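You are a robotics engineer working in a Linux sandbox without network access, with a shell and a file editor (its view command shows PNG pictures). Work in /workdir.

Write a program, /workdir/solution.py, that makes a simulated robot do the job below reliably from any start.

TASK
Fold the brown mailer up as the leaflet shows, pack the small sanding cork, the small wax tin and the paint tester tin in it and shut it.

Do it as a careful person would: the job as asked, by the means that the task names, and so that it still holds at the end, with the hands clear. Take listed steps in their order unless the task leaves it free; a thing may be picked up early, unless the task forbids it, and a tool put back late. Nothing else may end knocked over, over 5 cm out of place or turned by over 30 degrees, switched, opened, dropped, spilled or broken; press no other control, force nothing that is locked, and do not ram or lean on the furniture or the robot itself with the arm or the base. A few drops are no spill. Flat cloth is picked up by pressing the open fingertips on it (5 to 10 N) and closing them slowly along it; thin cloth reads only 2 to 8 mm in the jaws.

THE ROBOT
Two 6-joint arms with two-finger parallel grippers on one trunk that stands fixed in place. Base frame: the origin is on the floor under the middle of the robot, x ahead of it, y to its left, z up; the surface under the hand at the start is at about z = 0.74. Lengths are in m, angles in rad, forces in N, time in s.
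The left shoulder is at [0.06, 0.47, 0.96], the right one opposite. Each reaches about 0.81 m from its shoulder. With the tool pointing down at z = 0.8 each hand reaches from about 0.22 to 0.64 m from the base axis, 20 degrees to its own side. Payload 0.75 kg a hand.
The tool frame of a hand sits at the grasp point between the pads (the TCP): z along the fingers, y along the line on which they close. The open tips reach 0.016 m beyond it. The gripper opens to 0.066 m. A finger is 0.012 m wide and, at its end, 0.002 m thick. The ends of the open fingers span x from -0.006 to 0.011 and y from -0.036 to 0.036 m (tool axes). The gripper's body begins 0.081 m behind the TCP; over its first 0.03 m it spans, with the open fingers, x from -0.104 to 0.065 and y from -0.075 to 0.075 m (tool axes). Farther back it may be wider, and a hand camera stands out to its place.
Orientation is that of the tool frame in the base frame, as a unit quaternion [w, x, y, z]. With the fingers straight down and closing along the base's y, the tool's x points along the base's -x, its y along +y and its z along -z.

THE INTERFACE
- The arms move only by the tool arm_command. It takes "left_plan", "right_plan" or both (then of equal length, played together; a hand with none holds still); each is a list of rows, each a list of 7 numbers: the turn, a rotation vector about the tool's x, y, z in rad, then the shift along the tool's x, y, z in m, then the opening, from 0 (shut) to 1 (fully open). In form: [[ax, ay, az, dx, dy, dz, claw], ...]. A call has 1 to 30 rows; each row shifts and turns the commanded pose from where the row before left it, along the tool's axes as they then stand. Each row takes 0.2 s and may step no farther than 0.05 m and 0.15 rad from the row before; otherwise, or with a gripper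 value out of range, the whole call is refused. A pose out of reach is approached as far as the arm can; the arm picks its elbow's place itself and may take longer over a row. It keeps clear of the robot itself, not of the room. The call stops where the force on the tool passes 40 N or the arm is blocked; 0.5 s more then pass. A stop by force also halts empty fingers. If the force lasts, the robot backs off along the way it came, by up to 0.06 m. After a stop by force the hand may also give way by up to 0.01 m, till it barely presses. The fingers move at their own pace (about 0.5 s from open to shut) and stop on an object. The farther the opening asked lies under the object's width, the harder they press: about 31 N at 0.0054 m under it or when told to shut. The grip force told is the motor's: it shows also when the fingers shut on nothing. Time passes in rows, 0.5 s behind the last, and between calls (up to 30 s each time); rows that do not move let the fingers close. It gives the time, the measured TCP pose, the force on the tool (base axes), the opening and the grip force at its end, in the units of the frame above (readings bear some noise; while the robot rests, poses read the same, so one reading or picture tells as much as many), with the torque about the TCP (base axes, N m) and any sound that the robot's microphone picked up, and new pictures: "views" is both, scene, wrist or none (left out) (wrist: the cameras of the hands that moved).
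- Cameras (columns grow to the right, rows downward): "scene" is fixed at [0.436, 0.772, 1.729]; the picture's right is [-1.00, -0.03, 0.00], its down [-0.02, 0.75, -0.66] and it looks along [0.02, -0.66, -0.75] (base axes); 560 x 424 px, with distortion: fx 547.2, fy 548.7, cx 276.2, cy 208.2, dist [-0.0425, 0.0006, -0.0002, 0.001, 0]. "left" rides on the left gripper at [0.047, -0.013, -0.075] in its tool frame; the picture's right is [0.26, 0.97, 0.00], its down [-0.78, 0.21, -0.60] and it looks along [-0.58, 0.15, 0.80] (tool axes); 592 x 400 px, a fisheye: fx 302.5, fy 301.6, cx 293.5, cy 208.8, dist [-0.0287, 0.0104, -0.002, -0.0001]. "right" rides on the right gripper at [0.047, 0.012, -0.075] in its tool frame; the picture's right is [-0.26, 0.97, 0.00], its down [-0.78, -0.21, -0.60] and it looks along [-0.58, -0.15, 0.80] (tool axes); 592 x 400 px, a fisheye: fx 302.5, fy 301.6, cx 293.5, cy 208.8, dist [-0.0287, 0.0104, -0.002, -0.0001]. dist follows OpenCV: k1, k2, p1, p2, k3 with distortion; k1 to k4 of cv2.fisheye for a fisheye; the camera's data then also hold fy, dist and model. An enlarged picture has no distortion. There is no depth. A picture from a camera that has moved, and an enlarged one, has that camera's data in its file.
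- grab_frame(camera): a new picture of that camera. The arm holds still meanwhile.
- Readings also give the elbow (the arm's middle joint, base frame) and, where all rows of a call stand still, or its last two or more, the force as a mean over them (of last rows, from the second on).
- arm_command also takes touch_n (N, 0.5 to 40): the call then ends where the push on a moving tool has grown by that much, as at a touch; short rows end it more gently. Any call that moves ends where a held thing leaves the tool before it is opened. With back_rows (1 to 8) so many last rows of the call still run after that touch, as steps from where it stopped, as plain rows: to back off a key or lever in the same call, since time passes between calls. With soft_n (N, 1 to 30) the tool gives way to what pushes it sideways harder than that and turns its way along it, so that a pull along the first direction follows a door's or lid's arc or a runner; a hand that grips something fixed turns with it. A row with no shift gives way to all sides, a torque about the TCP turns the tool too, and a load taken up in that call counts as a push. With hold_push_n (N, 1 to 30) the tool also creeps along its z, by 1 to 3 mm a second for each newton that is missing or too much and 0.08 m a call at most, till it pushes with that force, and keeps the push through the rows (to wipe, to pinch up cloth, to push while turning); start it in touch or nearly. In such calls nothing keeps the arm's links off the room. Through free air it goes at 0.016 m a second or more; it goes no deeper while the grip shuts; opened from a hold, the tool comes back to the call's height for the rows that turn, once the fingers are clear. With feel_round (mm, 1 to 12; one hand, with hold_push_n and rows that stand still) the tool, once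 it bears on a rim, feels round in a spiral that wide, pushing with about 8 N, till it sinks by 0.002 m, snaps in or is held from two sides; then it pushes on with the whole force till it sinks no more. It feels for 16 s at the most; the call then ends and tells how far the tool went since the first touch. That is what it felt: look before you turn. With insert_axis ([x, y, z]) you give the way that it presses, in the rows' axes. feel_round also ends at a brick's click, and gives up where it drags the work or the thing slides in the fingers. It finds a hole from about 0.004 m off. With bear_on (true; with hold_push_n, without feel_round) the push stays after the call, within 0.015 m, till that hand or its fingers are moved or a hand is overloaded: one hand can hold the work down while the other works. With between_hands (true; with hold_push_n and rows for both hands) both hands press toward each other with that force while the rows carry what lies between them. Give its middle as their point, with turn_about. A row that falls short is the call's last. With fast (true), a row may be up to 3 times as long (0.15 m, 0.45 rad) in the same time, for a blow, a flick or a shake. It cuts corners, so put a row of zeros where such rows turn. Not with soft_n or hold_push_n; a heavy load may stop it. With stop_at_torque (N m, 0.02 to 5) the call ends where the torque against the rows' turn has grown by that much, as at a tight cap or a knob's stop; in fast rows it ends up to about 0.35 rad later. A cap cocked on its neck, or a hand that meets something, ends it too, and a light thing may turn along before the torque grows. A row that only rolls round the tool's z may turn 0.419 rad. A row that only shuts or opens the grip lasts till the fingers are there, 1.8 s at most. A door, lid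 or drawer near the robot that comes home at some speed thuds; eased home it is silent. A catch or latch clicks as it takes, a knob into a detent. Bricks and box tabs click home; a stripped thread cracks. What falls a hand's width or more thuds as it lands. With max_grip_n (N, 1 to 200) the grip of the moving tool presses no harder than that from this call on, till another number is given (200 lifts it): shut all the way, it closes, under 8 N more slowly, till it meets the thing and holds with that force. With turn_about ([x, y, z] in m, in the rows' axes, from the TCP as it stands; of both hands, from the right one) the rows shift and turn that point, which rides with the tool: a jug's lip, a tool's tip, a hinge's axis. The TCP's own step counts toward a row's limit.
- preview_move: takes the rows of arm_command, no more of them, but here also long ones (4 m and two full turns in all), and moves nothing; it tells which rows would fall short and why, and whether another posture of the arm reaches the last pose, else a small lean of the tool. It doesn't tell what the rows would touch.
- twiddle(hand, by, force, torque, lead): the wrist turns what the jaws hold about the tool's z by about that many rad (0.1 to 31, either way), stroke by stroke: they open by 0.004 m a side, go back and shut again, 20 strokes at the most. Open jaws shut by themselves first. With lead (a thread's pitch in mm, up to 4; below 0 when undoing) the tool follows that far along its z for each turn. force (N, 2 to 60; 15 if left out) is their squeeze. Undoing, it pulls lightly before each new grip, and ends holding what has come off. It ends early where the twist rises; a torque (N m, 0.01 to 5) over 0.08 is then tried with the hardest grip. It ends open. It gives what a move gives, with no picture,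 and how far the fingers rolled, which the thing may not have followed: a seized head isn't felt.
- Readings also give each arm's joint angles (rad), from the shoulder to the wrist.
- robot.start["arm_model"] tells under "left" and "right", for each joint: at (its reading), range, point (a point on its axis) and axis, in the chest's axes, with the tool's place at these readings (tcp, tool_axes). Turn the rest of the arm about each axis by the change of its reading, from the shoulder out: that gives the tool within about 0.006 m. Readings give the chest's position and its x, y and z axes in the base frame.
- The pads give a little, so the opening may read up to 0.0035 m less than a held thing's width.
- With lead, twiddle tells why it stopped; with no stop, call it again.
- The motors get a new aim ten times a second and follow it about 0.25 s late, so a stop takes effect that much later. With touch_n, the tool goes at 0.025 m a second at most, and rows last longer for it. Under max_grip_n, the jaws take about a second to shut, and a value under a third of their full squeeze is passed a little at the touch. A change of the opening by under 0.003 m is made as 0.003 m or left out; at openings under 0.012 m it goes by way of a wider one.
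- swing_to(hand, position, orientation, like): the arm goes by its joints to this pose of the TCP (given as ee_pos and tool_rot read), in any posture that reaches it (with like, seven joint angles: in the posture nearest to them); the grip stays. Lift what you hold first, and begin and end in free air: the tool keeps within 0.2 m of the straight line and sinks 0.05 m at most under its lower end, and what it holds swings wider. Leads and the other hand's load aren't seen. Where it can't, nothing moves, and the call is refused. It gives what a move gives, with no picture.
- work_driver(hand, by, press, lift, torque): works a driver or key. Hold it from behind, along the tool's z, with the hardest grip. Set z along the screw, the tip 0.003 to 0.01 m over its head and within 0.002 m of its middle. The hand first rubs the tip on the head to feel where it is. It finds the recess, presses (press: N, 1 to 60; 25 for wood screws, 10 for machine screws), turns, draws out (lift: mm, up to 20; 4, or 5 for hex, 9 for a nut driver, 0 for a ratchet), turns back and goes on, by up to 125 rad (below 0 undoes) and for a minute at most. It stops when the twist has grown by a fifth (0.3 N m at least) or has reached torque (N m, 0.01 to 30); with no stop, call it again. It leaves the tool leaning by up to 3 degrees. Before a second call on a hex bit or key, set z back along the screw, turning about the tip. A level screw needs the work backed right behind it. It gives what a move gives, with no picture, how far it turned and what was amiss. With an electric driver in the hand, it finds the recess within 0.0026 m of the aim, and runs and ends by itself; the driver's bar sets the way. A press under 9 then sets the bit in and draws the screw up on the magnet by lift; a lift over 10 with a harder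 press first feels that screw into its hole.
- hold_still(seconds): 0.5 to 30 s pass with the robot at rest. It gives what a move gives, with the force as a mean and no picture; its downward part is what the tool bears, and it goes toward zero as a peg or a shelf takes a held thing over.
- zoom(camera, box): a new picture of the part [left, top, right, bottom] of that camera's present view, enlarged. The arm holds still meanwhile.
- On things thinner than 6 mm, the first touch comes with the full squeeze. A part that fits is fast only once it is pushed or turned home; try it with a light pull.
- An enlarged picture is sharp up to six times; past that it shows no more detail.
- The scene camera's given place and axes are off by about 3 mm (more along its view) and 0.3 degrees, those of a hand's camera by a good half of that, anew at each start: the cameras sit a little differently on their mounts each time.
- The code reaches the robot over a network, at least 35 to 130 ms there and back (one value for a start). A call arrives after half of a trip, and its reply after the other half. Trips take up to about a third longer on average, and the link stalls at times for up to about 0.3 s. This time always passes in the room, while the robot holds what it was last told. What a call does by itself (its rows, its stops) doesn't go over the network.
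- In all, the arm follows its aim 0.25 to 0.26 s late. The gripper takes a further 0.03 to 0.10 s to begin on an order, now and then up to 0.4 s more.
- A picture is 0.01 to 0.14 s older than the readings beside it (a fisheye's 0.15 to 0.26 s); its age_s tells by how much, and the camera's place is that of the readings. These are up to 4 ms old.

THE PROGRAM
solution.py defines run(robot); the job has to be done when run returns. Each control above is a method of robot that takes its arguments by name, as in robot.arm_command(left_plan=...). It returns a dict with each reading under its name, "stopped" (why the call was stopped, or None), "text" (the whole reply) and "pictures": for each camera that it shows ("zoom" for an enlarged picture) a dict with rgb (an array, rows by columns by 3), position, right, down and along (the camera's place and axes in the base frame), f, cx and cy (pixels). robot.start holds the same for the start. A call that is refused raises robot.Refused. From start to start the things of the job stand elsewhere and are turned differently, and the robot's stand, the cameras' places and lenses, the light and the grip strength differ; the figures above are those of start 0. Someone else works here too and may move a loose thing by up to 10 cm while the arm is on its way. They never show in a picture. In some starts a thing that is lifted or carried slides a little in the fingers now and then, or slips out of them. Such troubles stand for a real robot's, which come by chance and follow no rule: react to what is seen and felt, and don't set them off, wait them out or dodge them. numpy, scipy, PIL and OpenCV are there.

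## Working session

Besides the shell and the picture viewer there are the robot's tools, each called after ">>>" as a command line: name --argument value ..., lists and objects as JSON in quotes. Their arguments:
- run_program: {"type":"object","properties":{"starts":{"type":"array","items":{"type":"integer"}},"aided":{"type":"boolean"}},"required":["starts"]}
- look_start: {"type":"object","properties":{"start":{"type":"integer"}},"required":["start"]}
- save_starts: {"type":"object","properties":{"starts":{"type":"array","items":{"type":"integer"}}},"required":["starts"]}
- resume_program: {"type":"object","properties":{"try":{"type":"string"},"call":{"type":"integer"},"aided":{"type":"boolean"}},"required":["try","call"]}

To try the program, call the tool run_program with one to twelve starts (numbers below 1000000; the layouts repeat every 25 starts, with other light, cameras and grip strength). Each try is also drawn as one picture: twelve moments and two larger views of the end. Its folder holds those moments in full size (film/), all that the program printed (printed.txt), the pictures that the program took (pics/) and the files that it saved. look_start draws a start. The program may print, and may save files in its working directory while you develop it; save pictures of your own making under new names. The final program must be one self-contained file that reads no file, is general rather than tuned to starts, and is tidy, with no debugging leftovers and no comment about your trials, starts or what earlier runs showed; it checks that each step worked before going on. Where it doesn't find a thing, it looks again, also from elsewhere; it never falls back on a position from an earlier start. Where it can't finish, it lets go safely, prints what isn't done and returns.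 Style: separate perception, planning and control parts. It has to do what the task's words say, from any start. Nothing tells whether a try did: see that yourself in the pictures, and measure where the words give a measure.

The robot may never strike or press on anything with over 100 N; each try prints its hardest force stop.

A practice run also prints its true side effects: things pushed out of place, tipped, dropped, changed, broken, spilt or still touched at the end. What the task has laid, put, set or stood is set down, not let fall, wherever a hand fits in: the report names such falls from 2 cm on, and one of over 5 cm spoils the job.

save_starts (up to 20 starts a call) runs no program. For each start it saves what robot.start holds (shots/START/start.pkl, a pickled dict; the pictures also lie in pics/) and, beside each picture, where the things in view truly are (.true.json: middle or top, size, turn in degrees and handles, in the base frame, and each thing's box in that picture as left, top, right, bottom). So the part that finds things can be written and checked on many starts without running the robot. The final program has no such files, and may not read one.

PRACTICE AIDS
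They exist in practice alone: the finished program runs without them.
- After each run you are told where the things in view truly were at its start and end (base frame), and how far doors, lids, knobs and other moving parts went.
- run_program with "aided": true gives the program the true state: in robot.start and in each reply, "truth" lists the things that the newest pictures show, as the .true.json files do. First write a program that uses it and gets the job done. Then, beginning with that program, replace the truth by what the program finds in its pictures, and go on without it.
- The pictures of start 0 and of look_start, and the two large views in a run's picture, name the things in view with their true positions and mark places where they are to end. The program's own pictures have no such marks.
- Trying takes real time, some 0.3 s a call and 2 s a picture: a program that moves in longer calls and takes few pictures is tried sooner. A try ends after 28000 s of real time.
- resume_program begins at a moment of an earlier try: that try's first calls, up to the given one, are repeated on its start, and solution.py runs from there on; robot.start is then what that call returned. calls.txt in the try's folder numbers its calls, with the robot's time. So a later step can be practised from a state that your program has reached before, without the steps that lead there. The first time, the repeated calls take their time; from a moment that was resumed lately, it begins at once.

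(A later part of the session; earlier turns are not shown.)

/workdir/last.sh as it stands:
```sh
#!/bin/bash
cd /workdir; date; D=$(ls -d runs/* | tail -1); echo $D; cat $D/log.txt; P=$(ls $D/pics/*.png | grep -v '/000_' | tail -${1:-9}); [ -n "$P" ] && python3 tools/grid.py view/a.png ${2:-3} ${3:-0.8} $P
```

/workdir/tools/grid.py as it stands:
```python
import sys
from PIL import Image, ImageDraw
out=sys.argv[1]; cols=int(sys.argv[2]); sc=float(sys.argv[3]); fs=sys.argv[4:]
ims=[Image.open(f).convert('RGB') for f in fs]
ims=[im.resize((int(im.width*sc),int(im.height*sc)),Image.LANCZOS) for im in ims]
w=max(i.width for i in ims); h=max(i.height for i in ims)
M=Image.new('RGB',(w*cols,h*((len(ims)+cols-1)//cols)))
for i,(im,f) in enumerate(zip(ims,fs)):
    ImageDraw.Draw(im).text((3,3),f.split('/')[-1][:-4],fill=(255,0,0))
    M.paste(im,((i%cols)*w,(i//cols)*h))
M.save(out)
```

>>> resume_program --try "027_start19" --call 136 --aided true

```text
start 19: the program crashed; ended at 451 s after 73 calls; force stops 1, the hardest at 40 N; side effects: wm box is still touched; wm box left inner is still touched; picture: runs/029_start19/film.png
truly, at the start (base frame, m): brown mailer middle [0.297, -0.059, 0.741], turned -90.0 degrees; small sanding cork middle [0.324, 0.331, 0.749], turned 111.0 degrees; brown mailer inside top [0.301, -0.059, 0.743], turned -90.0 degrees; small wax tin middle [0.401, 0.208, 0.75], turned 74.0 degrees; paint tester tin middle [0.493, 0.274, 0.753], turned -133.0 degrees; brown mailer back wall middle [0.38, -0.059, 0.741], turned to -0.0 degrees (shut 90.0, open 0.0); brown mailer left back ear middle [0.378, 0.05, 0.741], turned to 0.0 degrees (shut 90.0, open 0.0); brown mailer left outer wall middle [0.296, 0.058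, 0.741], turned to -0.0 degrees (shut 90.0, open 0.0); brown mailer left wall top middle [0.296, 0.091, 0.741], turned to 0.0 degrees (shut 90.0, open 0.0); brown mailer lid middle [0.461, -0.059, 0.741], turned to -0.0 degrees (shut 90.0, open 0.0); brown mailer left lid wing middle [0.461, 0.04, 0.741], turned to 0.0 degrees (shut 90.0, open 0.0); brown mailer front wall middle [0.214, -0.059, 0.741], turned to -0.0 degrees (shut 90.0, open 0.0); brown mailer left inner wall middle [0.296, 0.123, 0.741], turned to 0.0 degrees (shut 90.0, open 0.0); brown mailer left front ear middle [0.215, 0.049, 0.741], turned to -0.0 degrees (shut 90.0, open 0.0); brown mailer right back ear middle [0.378, -0.167, 0.741], turned to 0.0 degrees (shut 90.0, open 0.0); brown mailer right outer wall middle [0.297, -0.177, 0.741], turned to -0.0 degrees (shut 90.0, open 0.0)
truly, at the end (base frame, m): brown mailer middle [0.414, -0.026, 0.741], turned -84.0 degrees; small sanding cork middle [0.324, 0.331, 0.749], turned 111.0 degrees; brown mailer inside top [0.418, -0.026, 0.743], turned -84.0 degrees; small wax tin middle [0.408, 0.349, 0.75], turned 74.0 degrees; paint tester tin middle [0.493, 0.274, 0.753], turned -133.0 degrees; brown mailer left inner wall middle [0.409, 0.021, 0.817], turned to -12.9 degrees (shut 90.0, open 0.0); brown mailer left wall top middle [0.406, 0.048, 0.8], turned to 57.3 degrees (shut 90.0, open 0.0); brown mailer front wall middle [0.349, -0.034, 0.767], turned to 64.9 degrees (shut 90.0, open 0.0); brown mailer left front ear middle [0.359, 0.041, 0.775], turned to 119.6 degrees (shut 90.0, open 0.0); brown mailer right front ear middle [0.38, -0.124, 0.776], turned to 70.4 degrees (shut 90.0, open 0.0); brown mailer back wall middle [0.481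, -0.019, 0.768], turned to 63.9 degrees (shut 90.0, open 0.0); brown mailer left outer wall middle [0.405, 0.056, 0.77], turned to 100.6 degrees (shut 90.0, open 0.0); brown mailer right back ear middle [0.471, -0.113, 0.776], turned to 70.0 degrees (shut 90.0, open 0.0); brown mailer right outer wall middle [0.428, -0.143, 0.742], turned to 0.5 degrees (shut 90.0, open 0.0); brown mailer left back ear middle [0.453, 0.052, 0.776], turned to 118.3 degrees (shut 90.0, open 0.0); brown mailer right wall top middle [0.431, -0.175, 0.742], turned to 0.4 degrees (shut 90.0, open 0.0)
truly, parts that move: brown mailer back wall turns from 90 (shut) to 0 (open) degrees: -0 at the start, -0 to 136.2 on the way, 63.9 at the end; brown mailer left back ear turns from 90 (shut) to 0 (open) degrees: 0 at the start, -1.4 to 122.1 on the way, 118.3 at the end; brown mailer left outer wall turns from 90 (shut) to 0 (open) degrees: -0 at the start, -0.1 to 100.7 on the way, 100.6 at the end; brown mailer left wall top turns from 90 (shut) to 0 (open) degrees: 0 at the start, 0 to 57.3 on the way, 57.3 at the end; brown mailer lid turns from 90 (shut) to 0 (open) degrees: -0 at the start, -0 to 0.8 on the way, 0.3 at the end; brown mailer left lid wing turns from 90 (shut) to 0 (open) degrees: 0 at the start, 0 to 0 on the way, 0 at the end; brown mailer front wall turns from 90 (shut) to 0 (open) degrees: -0 at the start, -0 to 136.1 on the way, 64.9 at the end; brown mailer left inner wall turns from 90 (shut) to 0 (open) degrees: 0 at the start, -13.3 to 28.3 on the way, -12.9 at the end
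Traceback (most recent call last):
  File "solution.py", line 855, in run
    do_side(j,LEFT); save(j,'side1')
    ~~~~~~~^^^^^^^^
  File "solution.py", line 837, in do_side
    S=side_rolled(); j.do(side,S[:7]); j.do(side,S[7:10]); j.do(side,S[10:12]); j.do(side,S[12:])
                                       ~~~~^^^^^^^^^^^^^^
  File "solution.py", line 805, in f
    try: do(s,side,steps,*a,**k)
         ~~^^^^^^^^^^^^^^^^^^^^^
  File "solution.py", line 665, in do
    self.rig.move(side, [self.in_base(side, step) for step in steps], speed, free, **options)
    ~~~~~~~~~~~~~^^^^^^^^^^^^^^^^^^^^^^^^^^^^^^^^^^^^^^^^^^^^^^^^^^^^^^^^^^^^^^^^^^^^^^^^^^^^
  File "solution.py", line 588, in move
    self.follow({side: steps}, speed, free, **options)
    ~~~~~~~~~~~^^^^^^^^^^^^^^^^^^^^^^^^^^^^^^^^^^^^^^^
  File "solution.py", line 601, in follow
    self._play({side: steps[1:] for side, steps in dense.items()}, free, **options)
    ~~~~~~~~~~^^^^^^^^^^^^^^^^^^^^^^^^^^^^^^^^^^^^^^^^^^^^^^^^^^^^^^^^^^^^^^^^^^^^^
  File "solution.py", line 634, in _play
    raise Trouble(reply["stopped"])
<run_path>.Trouble: stopped in row 3 (left hand): the force on the tool passed its limit at 40 N (the readings are from after the stop); the commanded pose is now the measured one
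```

```bash
cd /workdir && ./last.sh 2 2 1
```

```text
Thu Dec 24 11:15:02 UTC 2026
runs/029_start19
138 r [-62 106  37] miss [-1.5  0.7  0.1] f [-0.5  0.6 -0.9] w24 front=79 back=77 iL=1 feR=-3 beR=3 box 435 -1 741 yaw -90 tilt 0
139 r [-32 105  31] miss [ 1.4 -0.5  2.3] f [ 0.5 -0.8 -1.4] w2 front=136 feR=-19 
140 r [-17 106  15] miss [-2.7 -3.7  7.9] f [  5.8  -4.9 -10.4] w13 feL=-2 feR=-0 box 441 0 741 yaw -90 tilt 0
142 r [-55 106  37] miss [ 0.3 -1.3  0.6] f [ 0.7 -0.6 -1.5] w24 front=84 back=75 box 445 -6 741 yaw -96 tilt 0
147 r [ 32 105  31] miss [ 0.9 -0.1  2.5] f [ 3.3 -3.8 -2.8] w2 back=136 beR=-19 box 444 -4 743 yaw -96 tilt 2
148 r [ 17 106  15] miss [7.2 1.3 4.6] f [ 4.9 -7.5 -9.5] w15 beR=-0 box 424 -8 741 yaw -87 tilt 0
150 r [ 55 106  37] miss [ 1.  -1.1  0.9] f [ 1.3 -1.4 -1.7] w24 back=81 beR=3 tR=1 iR=1 box 424 -19 741 yaw -82 tilt 0
CHECKPOINT walls 152 t 313.5 real 65
154 l [  0 135  17] miss [-0.7  0.3  0.1] f [-0.5  0.7 -0. ] w50 beL=-1 
159 r [40 73 38] miss [-0.7 -5.   1.4] f [-1.9  2.4  1. ] w2 back=79 beR=120 
161 r [38 94 38] miss [ 1.1  0.4 -0.1] f [-2.4  1.1  1.2] w24 beR=70 
165 r [-39  73  37] miss [ 1.1 -2.3  0.5] f [-1.   1.  -1.3] w2 front=82 feR=121 
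167 r [-37  94  38] miss [-0.   0.3 -0.4] f [-0.2  0.2  0. ] w24 feR=71 box 422 -20 742 yaw -83 tilt 0
169 l [  0 186  80] miss [-1.1 -0.5 -1. ] f [-1.1  2.1  3.1] w50  box 419 -15 742 yaw -83 tilt 0
174 r [  0 135   9] miss [-1.4  1.1  0.1] f [  3.3  -2.  -10.9] w50  box 416 -17 742 yaw -83 tilt 0
177 l [42 73 39] miss [-0.2 -0.6  1. ] f [-1.6  2.2  2. ] w2 beL=122 box 415 -19 741 yaw -83 tilt 0
179 l [40 94 39] miss [ 0.8  1.1 -0.6] f [-0.8  0.4 -0.1] w24 beL=71 
183 l [-39  73  38] miss [ 0.8 -0.1  1. ] f [-0.9  1.6  1.4] w2 feL=121 
185 l [-37  94  38] miss [-0.6 -0.2 -0.2] f [-0.3  0.8  1.3] w24 feL=71 
187 r [  4 187  85] miss [ 0.8  0.7 -1.2] f [ 0.5 -0.8 -1.6] w50  box 413 -22 742 yaw -83 tilt 0
CHECKPOINT ears 189 t None real 191
199 l [ -8 158  37] miss [-1.2  2.2 -2.2] f [ 0.8 -4.5 -2.5] w64 tL=17 iL=28 
200 l [ -9 176  44] miss [ 0.2 -0.2 -0. ] f [-0.2  0.4  0.2] w62 tL=2 iL=9 
204 l [ -6 155  31] miss [ 1.7  1.3 -0.2] f [-0.9  0.5  2. ] w62 oL=3 tL=5 iL=12 
205 l [-12 116  91] miss [ 1.3  2.  -2.3] f [ 0.8 -2.3 -0.3] w62 front=78 back=76 feL=75 beL=74 oL=47 tL=8 iL=14 box 413 -24 741 yaw -83 tilt 0
  call 206 {'left hand out of reach, approached as far as the arm can': "row 6 (row 6: the arm can't take that pose from this posture; short by 0.012 m and 0.017 rad)"}
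206 l [-14  53  99] miss [1.5 9.5 0.6] f [-108.1  173.7   31.2] w62 front=75 back=72 feL=88 beL=88 oL=86 
  call 207 {'left hand out of reach, approached as far as the arm can': "row 1 (row 1: the arm can't take that pose from this posture; short by 0.013 m and 0.105 rad)"}
207 l [-10  34  74] miss [-2.5 28.5 26.1] f [-52.4  33.7 -60. ] w62  
  call 208 {'left hand out of reach, approached as far as the arm can': "row 1 (row 1: the arm can't take that pose from this posture; short by 0.006 m and 0.07 rad)"}
208 l [-6 79 65] miss [ -5.9 -16.1  33. ] f [-56.5  18.9 -73.7] w45 feL=89 beL=89 oL=90 
  call 209 {'stopped': 'stopped in row 3 (left hand): the force on the tool passed its limit at 40 N (the readings are from after the stop); the commanded pose is now the measured one'}
209 l [-6 78 32] miss [0. 0. 0.] f [0. 0. 0.] w48 front=65 back=64 feL=120 beL=119 oL=101 tL=57 iL=-13 box 414 -26 741 yaw -84 tilt 0
```

```bash
cd /workdir && ls -la . src exp tools && wc -l src/*.py exp/dev.py && cat mk.sh last.sh
```

```text
.:
total 124
drwxr-xr-x 11 agent agent  4096 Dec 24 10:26 .
drwxr-xr-x 22 root  root   4096 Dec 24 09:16 ..
drwxr-xr-x  2 agent agent  4096 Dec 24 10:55 exp
-rwxr-xr-x  1 agent agent   211 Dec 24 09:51 last.sh
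-rwxr-xr-x  1 agent agent   247 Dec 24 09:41 mk.sh
drwxr-xr-x  3 agent agent  4096 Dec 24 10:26 old
drwxr-xr-x  2 agent agent  4096 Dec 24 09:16 pics
drwxr-xr-x 34 agent agent  4096 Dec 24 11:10 runs
drwxr-xr-x 27 agent agent  4096 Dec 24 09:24 shots
-rw-r--r--  1 agent agent 62123 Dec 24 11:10 solution.py
drwxr-xr-x  2 agent agent  4096 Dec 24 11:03 src
drwxr-xr-x  3 agent agent  4096 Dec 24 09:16 start0
drwxr-xr-x  2 agent agent  4096 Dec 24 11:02 tools
drwxr-xr-x  2 agent agent  4096 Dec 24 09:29 view

exp:
total 140
drwxr-xr-x  2 agent agent  4096 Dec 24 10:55 .
drwxr-xr-x 11 agent agent  4096 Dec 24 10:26 ..
-rw-r--r--  1 agent agent  1870 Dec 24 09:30 base0.py
-rw-r--r--  1 agent agent 54220 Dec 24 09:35 cal0.pkl
-rw-r--r--  1 agent agent  8766 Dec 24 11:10 dev.py
-rw-r--r--  1 agent agent  1029 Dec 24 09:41 e1.py
-rw-r--r--  1 agent agent  1210 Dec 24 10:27 e10.py
-rw-r--r--  1 agent agent  1342 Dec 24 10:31 e11.py
-rw-r--r--  1 agent agent  1229 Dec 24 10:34 e12.py
-rw-r--r--  1 agent agent  1191 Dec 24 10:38 e13.py
-rw-r--r--  1 agent agent  1447 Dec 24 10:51 e14.py
-rw-r--r--  1 agent agent  1758 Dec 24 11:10 e15.py
-rw-r--r--  1 agent agent   733 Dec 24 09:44 e2.py
-rw-r--r--  1 agent agent   820 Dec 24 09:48 e3.py
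-rw-r--r--  1 agent agent   932 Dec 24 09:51 e4.py
-rw-r--r--  1 agent agent   658 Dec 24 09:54 e5.py
-rw-r--r--  1 agent agent  1014 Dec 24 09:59 e6.py
-rw-r--r--  1 agent agent  1600 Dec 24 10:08 e7.py
-rw-r--r--  1 agent agent  2379 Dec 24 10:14 e8.py
-rw-r--r--  1 agent agent  1197 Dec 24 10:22 e9.py

src:
total 44
drwxr-xr-x  2 agent agent 4096 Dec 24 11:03 .
drwxr-xr-x 11 agent agent 4096 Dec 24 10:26 ..
-rw-r--r--  1 agent agent 5846 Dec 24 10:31 a_geom.py
-rw-r--r--  1 agent agent 3338 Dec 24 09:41 b_model.py
-rw-r--r--  1 agent agent 1904 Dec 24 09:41 c_percept.py
-rw-r--r--  1 agent agent 6932 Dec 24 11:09 d_plan.py
-rw-r--r--  1 agent agent 8137 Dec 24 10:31 e_control.py
-rw-r--r--  1 agent agent 2292 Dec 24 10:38 f_job.py

tools:
total 100
drwxr-xr-x  2 agent agent 4096 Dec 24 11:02 .
drwxr-xr-x 11 agent agent 4096 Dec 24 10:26 ..
-rw-r--r--  1 agent agent  936 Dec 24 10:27 c1.py
-rw-r--r--  1 agent agent  532 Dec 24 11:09 c2.py
-rw-r--r--  1 agent agent 1118 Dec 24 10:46 c3.py
-rw-r--r--  1 agent agent 1179 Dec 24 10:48 c4.py
-rw-r--r--  1 agent agent 1533 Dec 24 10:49 c5.py
-rw-r--r--  1 agent agent  943 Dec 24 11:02 c6.py
-rw-r--r--  1 agent agent  856 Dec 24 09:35 cal0.py
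-rw-r--r--  1 agent agent 1955 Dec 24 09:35 cal1.py
-rw-r--r--  1 agent agent  862 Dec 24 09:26 cam.py
-rw-r--r--  1 agent agent 3901 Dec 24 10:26 clear.py
-rw-r--r--  1 agent agent  168 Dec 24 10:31 ed.py
-rw-r--r--  1 agent agent 3645 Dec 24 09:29 fit0.py
-rw-r--r--  1 agent agent  531 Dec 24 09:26 grid.py
-rw-r--r--  1 agent agent 1254 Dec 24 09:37 grip0.py
-rw-r--r--  1 agent agent 1428 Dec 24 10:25 jm.py
-rw-r--r--  1 agent agent  981 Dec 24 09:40 kp.py
-rw-r--r--  1 agent agent  368 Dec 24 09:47 kp2.py
-rw-r--r--  1 agent agent  903 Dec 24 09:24 mont.py
-rw-r--r--  1 agent agent  620 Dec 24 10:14 plat.py
-rw-r--r--  1 agent agent  855 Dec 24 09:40 plot.py
-rw-r--r--  1 agent agent  701 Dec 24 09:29 rect0.py
-rw-r--r--  1 agent agent  873 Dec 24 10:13 top.py
-rw-r--r--  1 agent agent  709 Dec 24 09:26 truthgeo.py
  190 src/a_geom.py
   74 src/b_model.py
   42 src/c_percept.py
  152 src/d_plan.py
  185 src/e_control.py
   53 src/f_job.py
  131 exp/dev.py
  827 total
#!/bin/bash
# mk.sh exp/x.py [checkpoint.pkl]
cd /workdir; cat src/*.py exp/dev.py > solution.py
[ -n "$2" ] && echo "CK='$(base64 -w0 $2)'" >> solution.py
cat $1 >> solution.py; python3 -c "import ast;ast.parse(open('solution.py').read())"; date
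#!/bin/bash
cd /workdir; date; D=$(ls -d runs/* | tail -1); echo $D; cat $D/log.txt; P=$(ls $D/pics/*.png | grep -v '/000_' | tail -${1:-9}); [ -n "$P" ] && python3 tools/grid.py view/a.png ${2:-3} ${3:-0.8} $P
```

```bash
cd /workdir && cat src/a_geom.py src/b_model.py src/c_percept.py
```

```text
from typing import NamedTuple

import cv2
import numpy as np
from scipy.ndimage import map_coordinates
from scipy.optimize import least_squares
from scipy.spatial.transform import Rotation

# ======================================================================================
# Geometry and kinematics. Lengths are in mm, joint angles in rad, other angles in degrees.
# ======================================================================================

LEFT, RIGHT = 1, -1
SIDES = (LEFT, RIGHT)
NAME = {LEFT: "left", RIGHT: "right"}
TABLE_Z = 740.0
EX, EY, EZ = np.eye(3)

UPPER_ARM = np.array([59.55, 0.0, 300.0])
FOREARM, HAND_LENGTH = 300.0, 199.8
JOINT_LOW = np.array([-3.05, -1.81, 0.04, -3.05, 0.03, -3.05])  # the wrist keeps to one side of straight
JOINT_HIGH = np.array([3.05, 1.22, 3.10, 3.05, 2.19, 3.05])
TIP = np.array([3.0, 0.0, 16.0])  # middle of the shut fingertips in the tool frame
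FULL_OPENING = 66.0


def unit(v):
    v = np.asarray(v, float)
    return v / (np.linalg.norm(v, axis=-1, keepdims=True) + 1e-12)


def sind(a):
    return np.sin(np.radians(a))


def cosd(a):
    return np.cos(np.radians(a))


def wrap(a):
    return (a + 180.0) % 360.0 - 180.0


def heading(v):
    return np.degrees(np.arctan2(v[1], v[0]))


def turn(axis, degrees):
    return cv2.Rodrigues(np.radians(degrees) * unit(axis))[0]


def rotvec(R):
    return Rotation.from_matrix(R).as_rotvec()


def pose(R=None, p=(0, 0, 0)):
    T = np.eye(4)
    if R is not None:
        T[:3, :3] = R
    T[:3, 3] = p
    return T


def inverse(T):
    return pose(T[:3, :3].T, -T[:3, :3].T @ T[:3, 3])


def apply(T, points):
    return np.asarray(points, float) @ T[:3, :3].T + T[:3, 3]


def turn_about(point, axis, degrees):
    R = turn(axis, degrees)
    return pose(R, point - R @ point)


def shifted(T, by):
    return pose(p=by) @ T


def nudge(x):
    """The pose for a small shift (mm) and turn (rad), given as six numbers."""
    return pose(cv2.Rodrigues(np.array(x[3:6], float))[0], x[:3])


def on_table(x, y, yaw):
    return pose(turn(EZ, yaw), (x, y, TABLE_Z))


def blend(A, B, s):
    """The pose a share s of the way from A to B; the fingertips go straight."""
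    R = A[:3, :3] @ cv2.Rodrigues(s * rotvec(A[:3, :3].T @ B[:3, :3]))[0]
    return pose(R, (1 - s) * apply(A, TIP) + s * apply(B, TIP) - R @ TIP)


def _rz(a):
    c, s = np.cos(a), np.sin(a)
    return np.array([[c, -s, 0], [s, c, 0], [0, 0, 1.0]])


def _ry(a):
    c, s = np.cos(a), np.sin(a)
    return np.array([[c, 0, s], [0, 1.0, 0], [-s, 0, c]])


def shoulder(side):
    return np.array([60.0, 470.0 * side, 960.0])


def _links(side, q):
    """Joint axes, a point on each, and the tool pose. Both arms use the right arm's joint signs here."""
    upper = _rz(q[0]) @ _ry(q[1])
    fore = upper @ _ry(q[2]) @ _rz(q[3])
    R = fore @ _ry(q[4]) @ _rz(q[5])
    elbow = shoulder(side) + upper @ UPPER_ARM
    wrist = elbow + FOREARM * fore[:, 2]
    axes = np.array([EZ, upper[:, 1], upper[:, 1], fore[:, 2], fore[:, 1], R[:, 2]])
    points = np.array([shoulder(side), shoulder(side), elbow, wrist, wrist, wrist])
    return axes, points, pose(R, wrist + HAND_LENGTH * R[:, 2])


def forward(side, q):
    return _links(side, q)[2]


def jacobian(side, q, point=TIP):
    """Shift of a point of the tool (first three rows) and turn of the tool, for each joint."""
    axes, points, T = _links(side, q)
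    return np.hstack([np.cross(axes, apply(T, point) - points), axes]).T


def solve_arm(side, T, margin=0.0):
    """Joint angles for a tool pose; None if it is out of reach or within `margin` of a limit."""
    w = T[:3, 3] - HAND_LENGTH * T[:3, 2] - shoulder(side)
    upper, kink = np.linalg.norm(UPPER_ARM), np.arctan2(UPPER_ARM[0], UPPER_ARM[2])
    reach = np.linalg.norm(w)
    if not 120 < reach < upper + FOREARM - 1 - 100 * margin:
        return None
    bend = np.arccos((reach**2 - upper**2 - FOREARM**2) / (2 * upper * FOREARM))
    lean = np.arctan2(np.hypot(w[0], w[1]), w[2]) - np.arctan2(FOREARM * np.sin(bend), upper + FOREARM * np.cos(bend))
    waist = np.arctan2(w[1], w[0])
    M = (_rz(waist) @ _ry(lean + bend)).T @ T[:3, :3]
    q = np.array([waist, lean - kink, bend + kink, np.arctan2(M[1, 2], M[0, 2]),
                  np.arccos(np.clip(M[2, 2], -1, 1)), np.arctan2(M[2, 1], -M[2, 0])])
    return q if np.all(q > JOINT_LOW + margin) and np.all(q < JOINT_HIGH - margin) else None


class Step(NamedTuple):
    """A waypoint of a hand: its pose, its opening, and the force (N) that its fingertips exert."""

    pose: np.ndarray
    opening: float
    push: np.ndarray = np.zeros(3)

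    def placed(self, frame):
        return Step(frame @ self.pose, self.opening, frame[:3, :3] @ self.push)

    def mirrored(self, side):
        """A step planned for the left hand, as the hand on `side` makes it."""
        S = np.diag([1.0, side, 1.0, 1.0])
        return Step(S @ self.pose @ S, self.opening, S[:3, :3] @ self.push)

    def moved(self, by):
        return Step(shifted(self.pose, by), self.opening)

    def pushing(self, push):
        return Step(self.pose, self.opening, np.asarray(push, float))

    def opened(self, opening):
        return Step(self.pose, opening, self.push)

    @property
    def lowest(self):
        """The lowest corner of the fingertips."""
        ys = self.opening / 2 + np.array([0.0, 2.0])
        corners = apply(self.pose, [(x, y, TIP[2]) for x in (-2.5, 8.5) for y in (*ys, *-ys)])
        return corners[corners[:, 2].argmin()]

    def resting_at(self, level):
        return self.moved((level - self.lowest[2]) * EZ)

    def toward(self, other, s):
        return Step(blend(self.pose, other.pose, s), (1 - s) * self.opening + s * other.opening,
                    (1 - s) * self.push + s * other.push)


class Trouble(Exception):
    """A step could not be done."""


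# ======================================================================================
# The mailer. Its frame lies on the table under the middle of the floor panel:
# x (u) runs toward the lid, y (v) to the left, z up. Panels are given as they lie flat.
# ======================================================================================

CARD = 2.7
HALF_DEPTH, HALF_WIDTH, WALL = 54.0, 88.3, 58.0
EAR_V, WALL_TOP_V, INNER_V, INNER_END_V = 85.0, 146.4, 153.2, 207.7
LID_U, TUCK_U, TUCK_END_U, WING_V = 112.0, 216.0, 266.7, 77.0
EAR_END_V, WING_END_V = 133.7, 125.3


class Panel:
    """A stiff panel on a crease. `creased` lists the polygon's sides that are creases, not cuts."""

    def __init__(self, parent, hinge, outward, polygon, creased):
        self.parent = parent
        self.hinge = np.array([*hinge, CARD / 2])
        self.outward = np.array([*outward, 0.0])
        self.axis = np.cross(self.outward, EZ)
        self.polygon = np.array(polygon, float)
        self.creased = [i % len(polygon) for i in creased]


def _both_halves(half):
    return half + [(u, -v) for u, v in half[::-1]]


def _build_panels():
    panels = {
        "floor": Panel(None, (0, 0), (1, 0), _both_halves([(-54, 88.3), (54, 88.3)]), [0, 1, 2, 3]),
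        "front": Panel("floor", (-HALF_DEPTH, 0), (-1, 0),
                       _both_halves([(-54, 85), (-112, 85), (-112, 10.5), (-104.5, 7.4), (-101.5, 0.1)]), [0, -2, -1]),
        "back": Panel("floor", (HALF_DEPTH, 0), (1, 0), _both_halves([(54, 85), (112, 85)]), [0, 1, 2, 3]),
        "lid": Panel("back", (LID_U, 0), (1, 0), _both_halves([(112, 77), (216, 77)]), [0, 1, 2, 3]),
        "tuck": Panel("lid", (TUCK_U, 0), (1, 0), _both_halves(
            [(216, 72.3), (246.7, 72.3), (254.4, 70.8), (260.8, 66.4), (265.2, 60), (266.7, 52.3)]), [-1]),
    }
    ear = [(57, 85), (57, 129.7), (61, 133.7), (93.7, 133.7), (108.2, 109.3), (109.2, 85)]
    wing = [(114, 77), (116, 87.3), (122.3, 97.3), (130.7, 107), (143, 116.7), (158, 125.3), (191.7, 125.3), (208.5, 77)]
    for s in SIDES:
        for name, parent, polygon, creased in (
            ("front ear", "front", [(-u, v) for u, v in ear], [-1]),
            ("back ear", "back", ear, [-1]),
            ("outer", "floor", [(-55, 88.3), (-55, 146.4), (55, 146.4), (55, 88.3)], [1, 3]),
            ("top", ("outer", s), [(-51, 146.4), (-51, 153.2), (51, 153.2), (51, 146.4)], [1, 3]),
            ("inner", ("top", s), [(-50.7, 153.2), (-48, 207.7), (48, 207.7), (50.7, 153.2)], [3]),
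            ("wing", "lid", wing, [-1]),
        ):
            panels[name, s] = Panel(parent, (0, s * polygon[0][1]), (0, s), [(u, s * v) for u, v in polygon], creased)
    return panels


PANELS = _build_panels()


class Mailer:
    """Where the mailer lies and how far each crease is folded."""

    def __init__(self, frame, folds=None):
        self.frame = frame
        self.folds = {name: 0.0 for name in PANELS} | (folds or {})

    def folded(self, folds):
        return Mailer(self.frame, self.folds | folds)

    def placement(self, name):
        """Takes a point of a panel from the flat blank to the mailer's frame."""
        panel = PANELS[name]
        if panel.parent is None:
            return np.eye(4)
        return self.placement(panel.parent) @ turn_about(panel.hinge, panel.axis, self.folds[name])


# ======================================================================================
# Perception
# ======================================================================================


class View:
    """A picture with its camera. `frame` has the columns right, down, along and position."""

    def __init__(self, picture, frame=None):
        self.rgb = np.asarray(picture["rgb"])
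        self.focal = np.array([picture["f"], picture.get("fy", picture["f"])])
        self.centre = np.array([picture["cx"], picture["cy"]])
        self.model, self.dist = picture.get("model"), picture.get("dist")
        self.frame = frame if frame is not None else self.reported_frame(picture)

    @staticmethod
    def reported_frame(picture):
        R = Rotation.from_matrix(np.stack([picture[k] for k in ("right", "down", "along")], 1)).as_matrix()
        return pose(R, 1000 * np.asarray(picture["position"]))

    def project(self, points, frame=None):
        x, y, z = np.moveaxis(apply(inverse(self.frame if frame is None else frame), points), -1, 0)
        if self.model == "fisheye":
            r = np.hypot(x, y) + 1e-9
            angle = np.minimum(np.arctan2(r, z), 1.6)
            scale = angle * np.polyval([*self.dist[::-1], 1], angle**2) / r
            x, y = x * scale, y * scale
        else:
            x, y = x / np.maximum(z, 1), y / np.maximum(z, 1)
            if self.dist is not None:
                k1, k2, p1, p2, k3 = self.dist
                r2 = np.minimum(x * x + y * y, 2)
                gain = 1 + k1 * r2 + k2 * r2**2 + k3 * r2**3
                x, y = (x * gain + 2 * p1 * x * y + p2 * (r2 + 2 * x * x),
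                        y * gain + p1 * (r2 + 2 * y * y) + 2 * p2 * x * y)
        return np.stack([x, y], -1) * self.focal + self.centre


def sample(image, pixels):
    return map_coordinates(image, [pixels[..., 1], pixels[..., 0]], order=1, cval=0.0)
```

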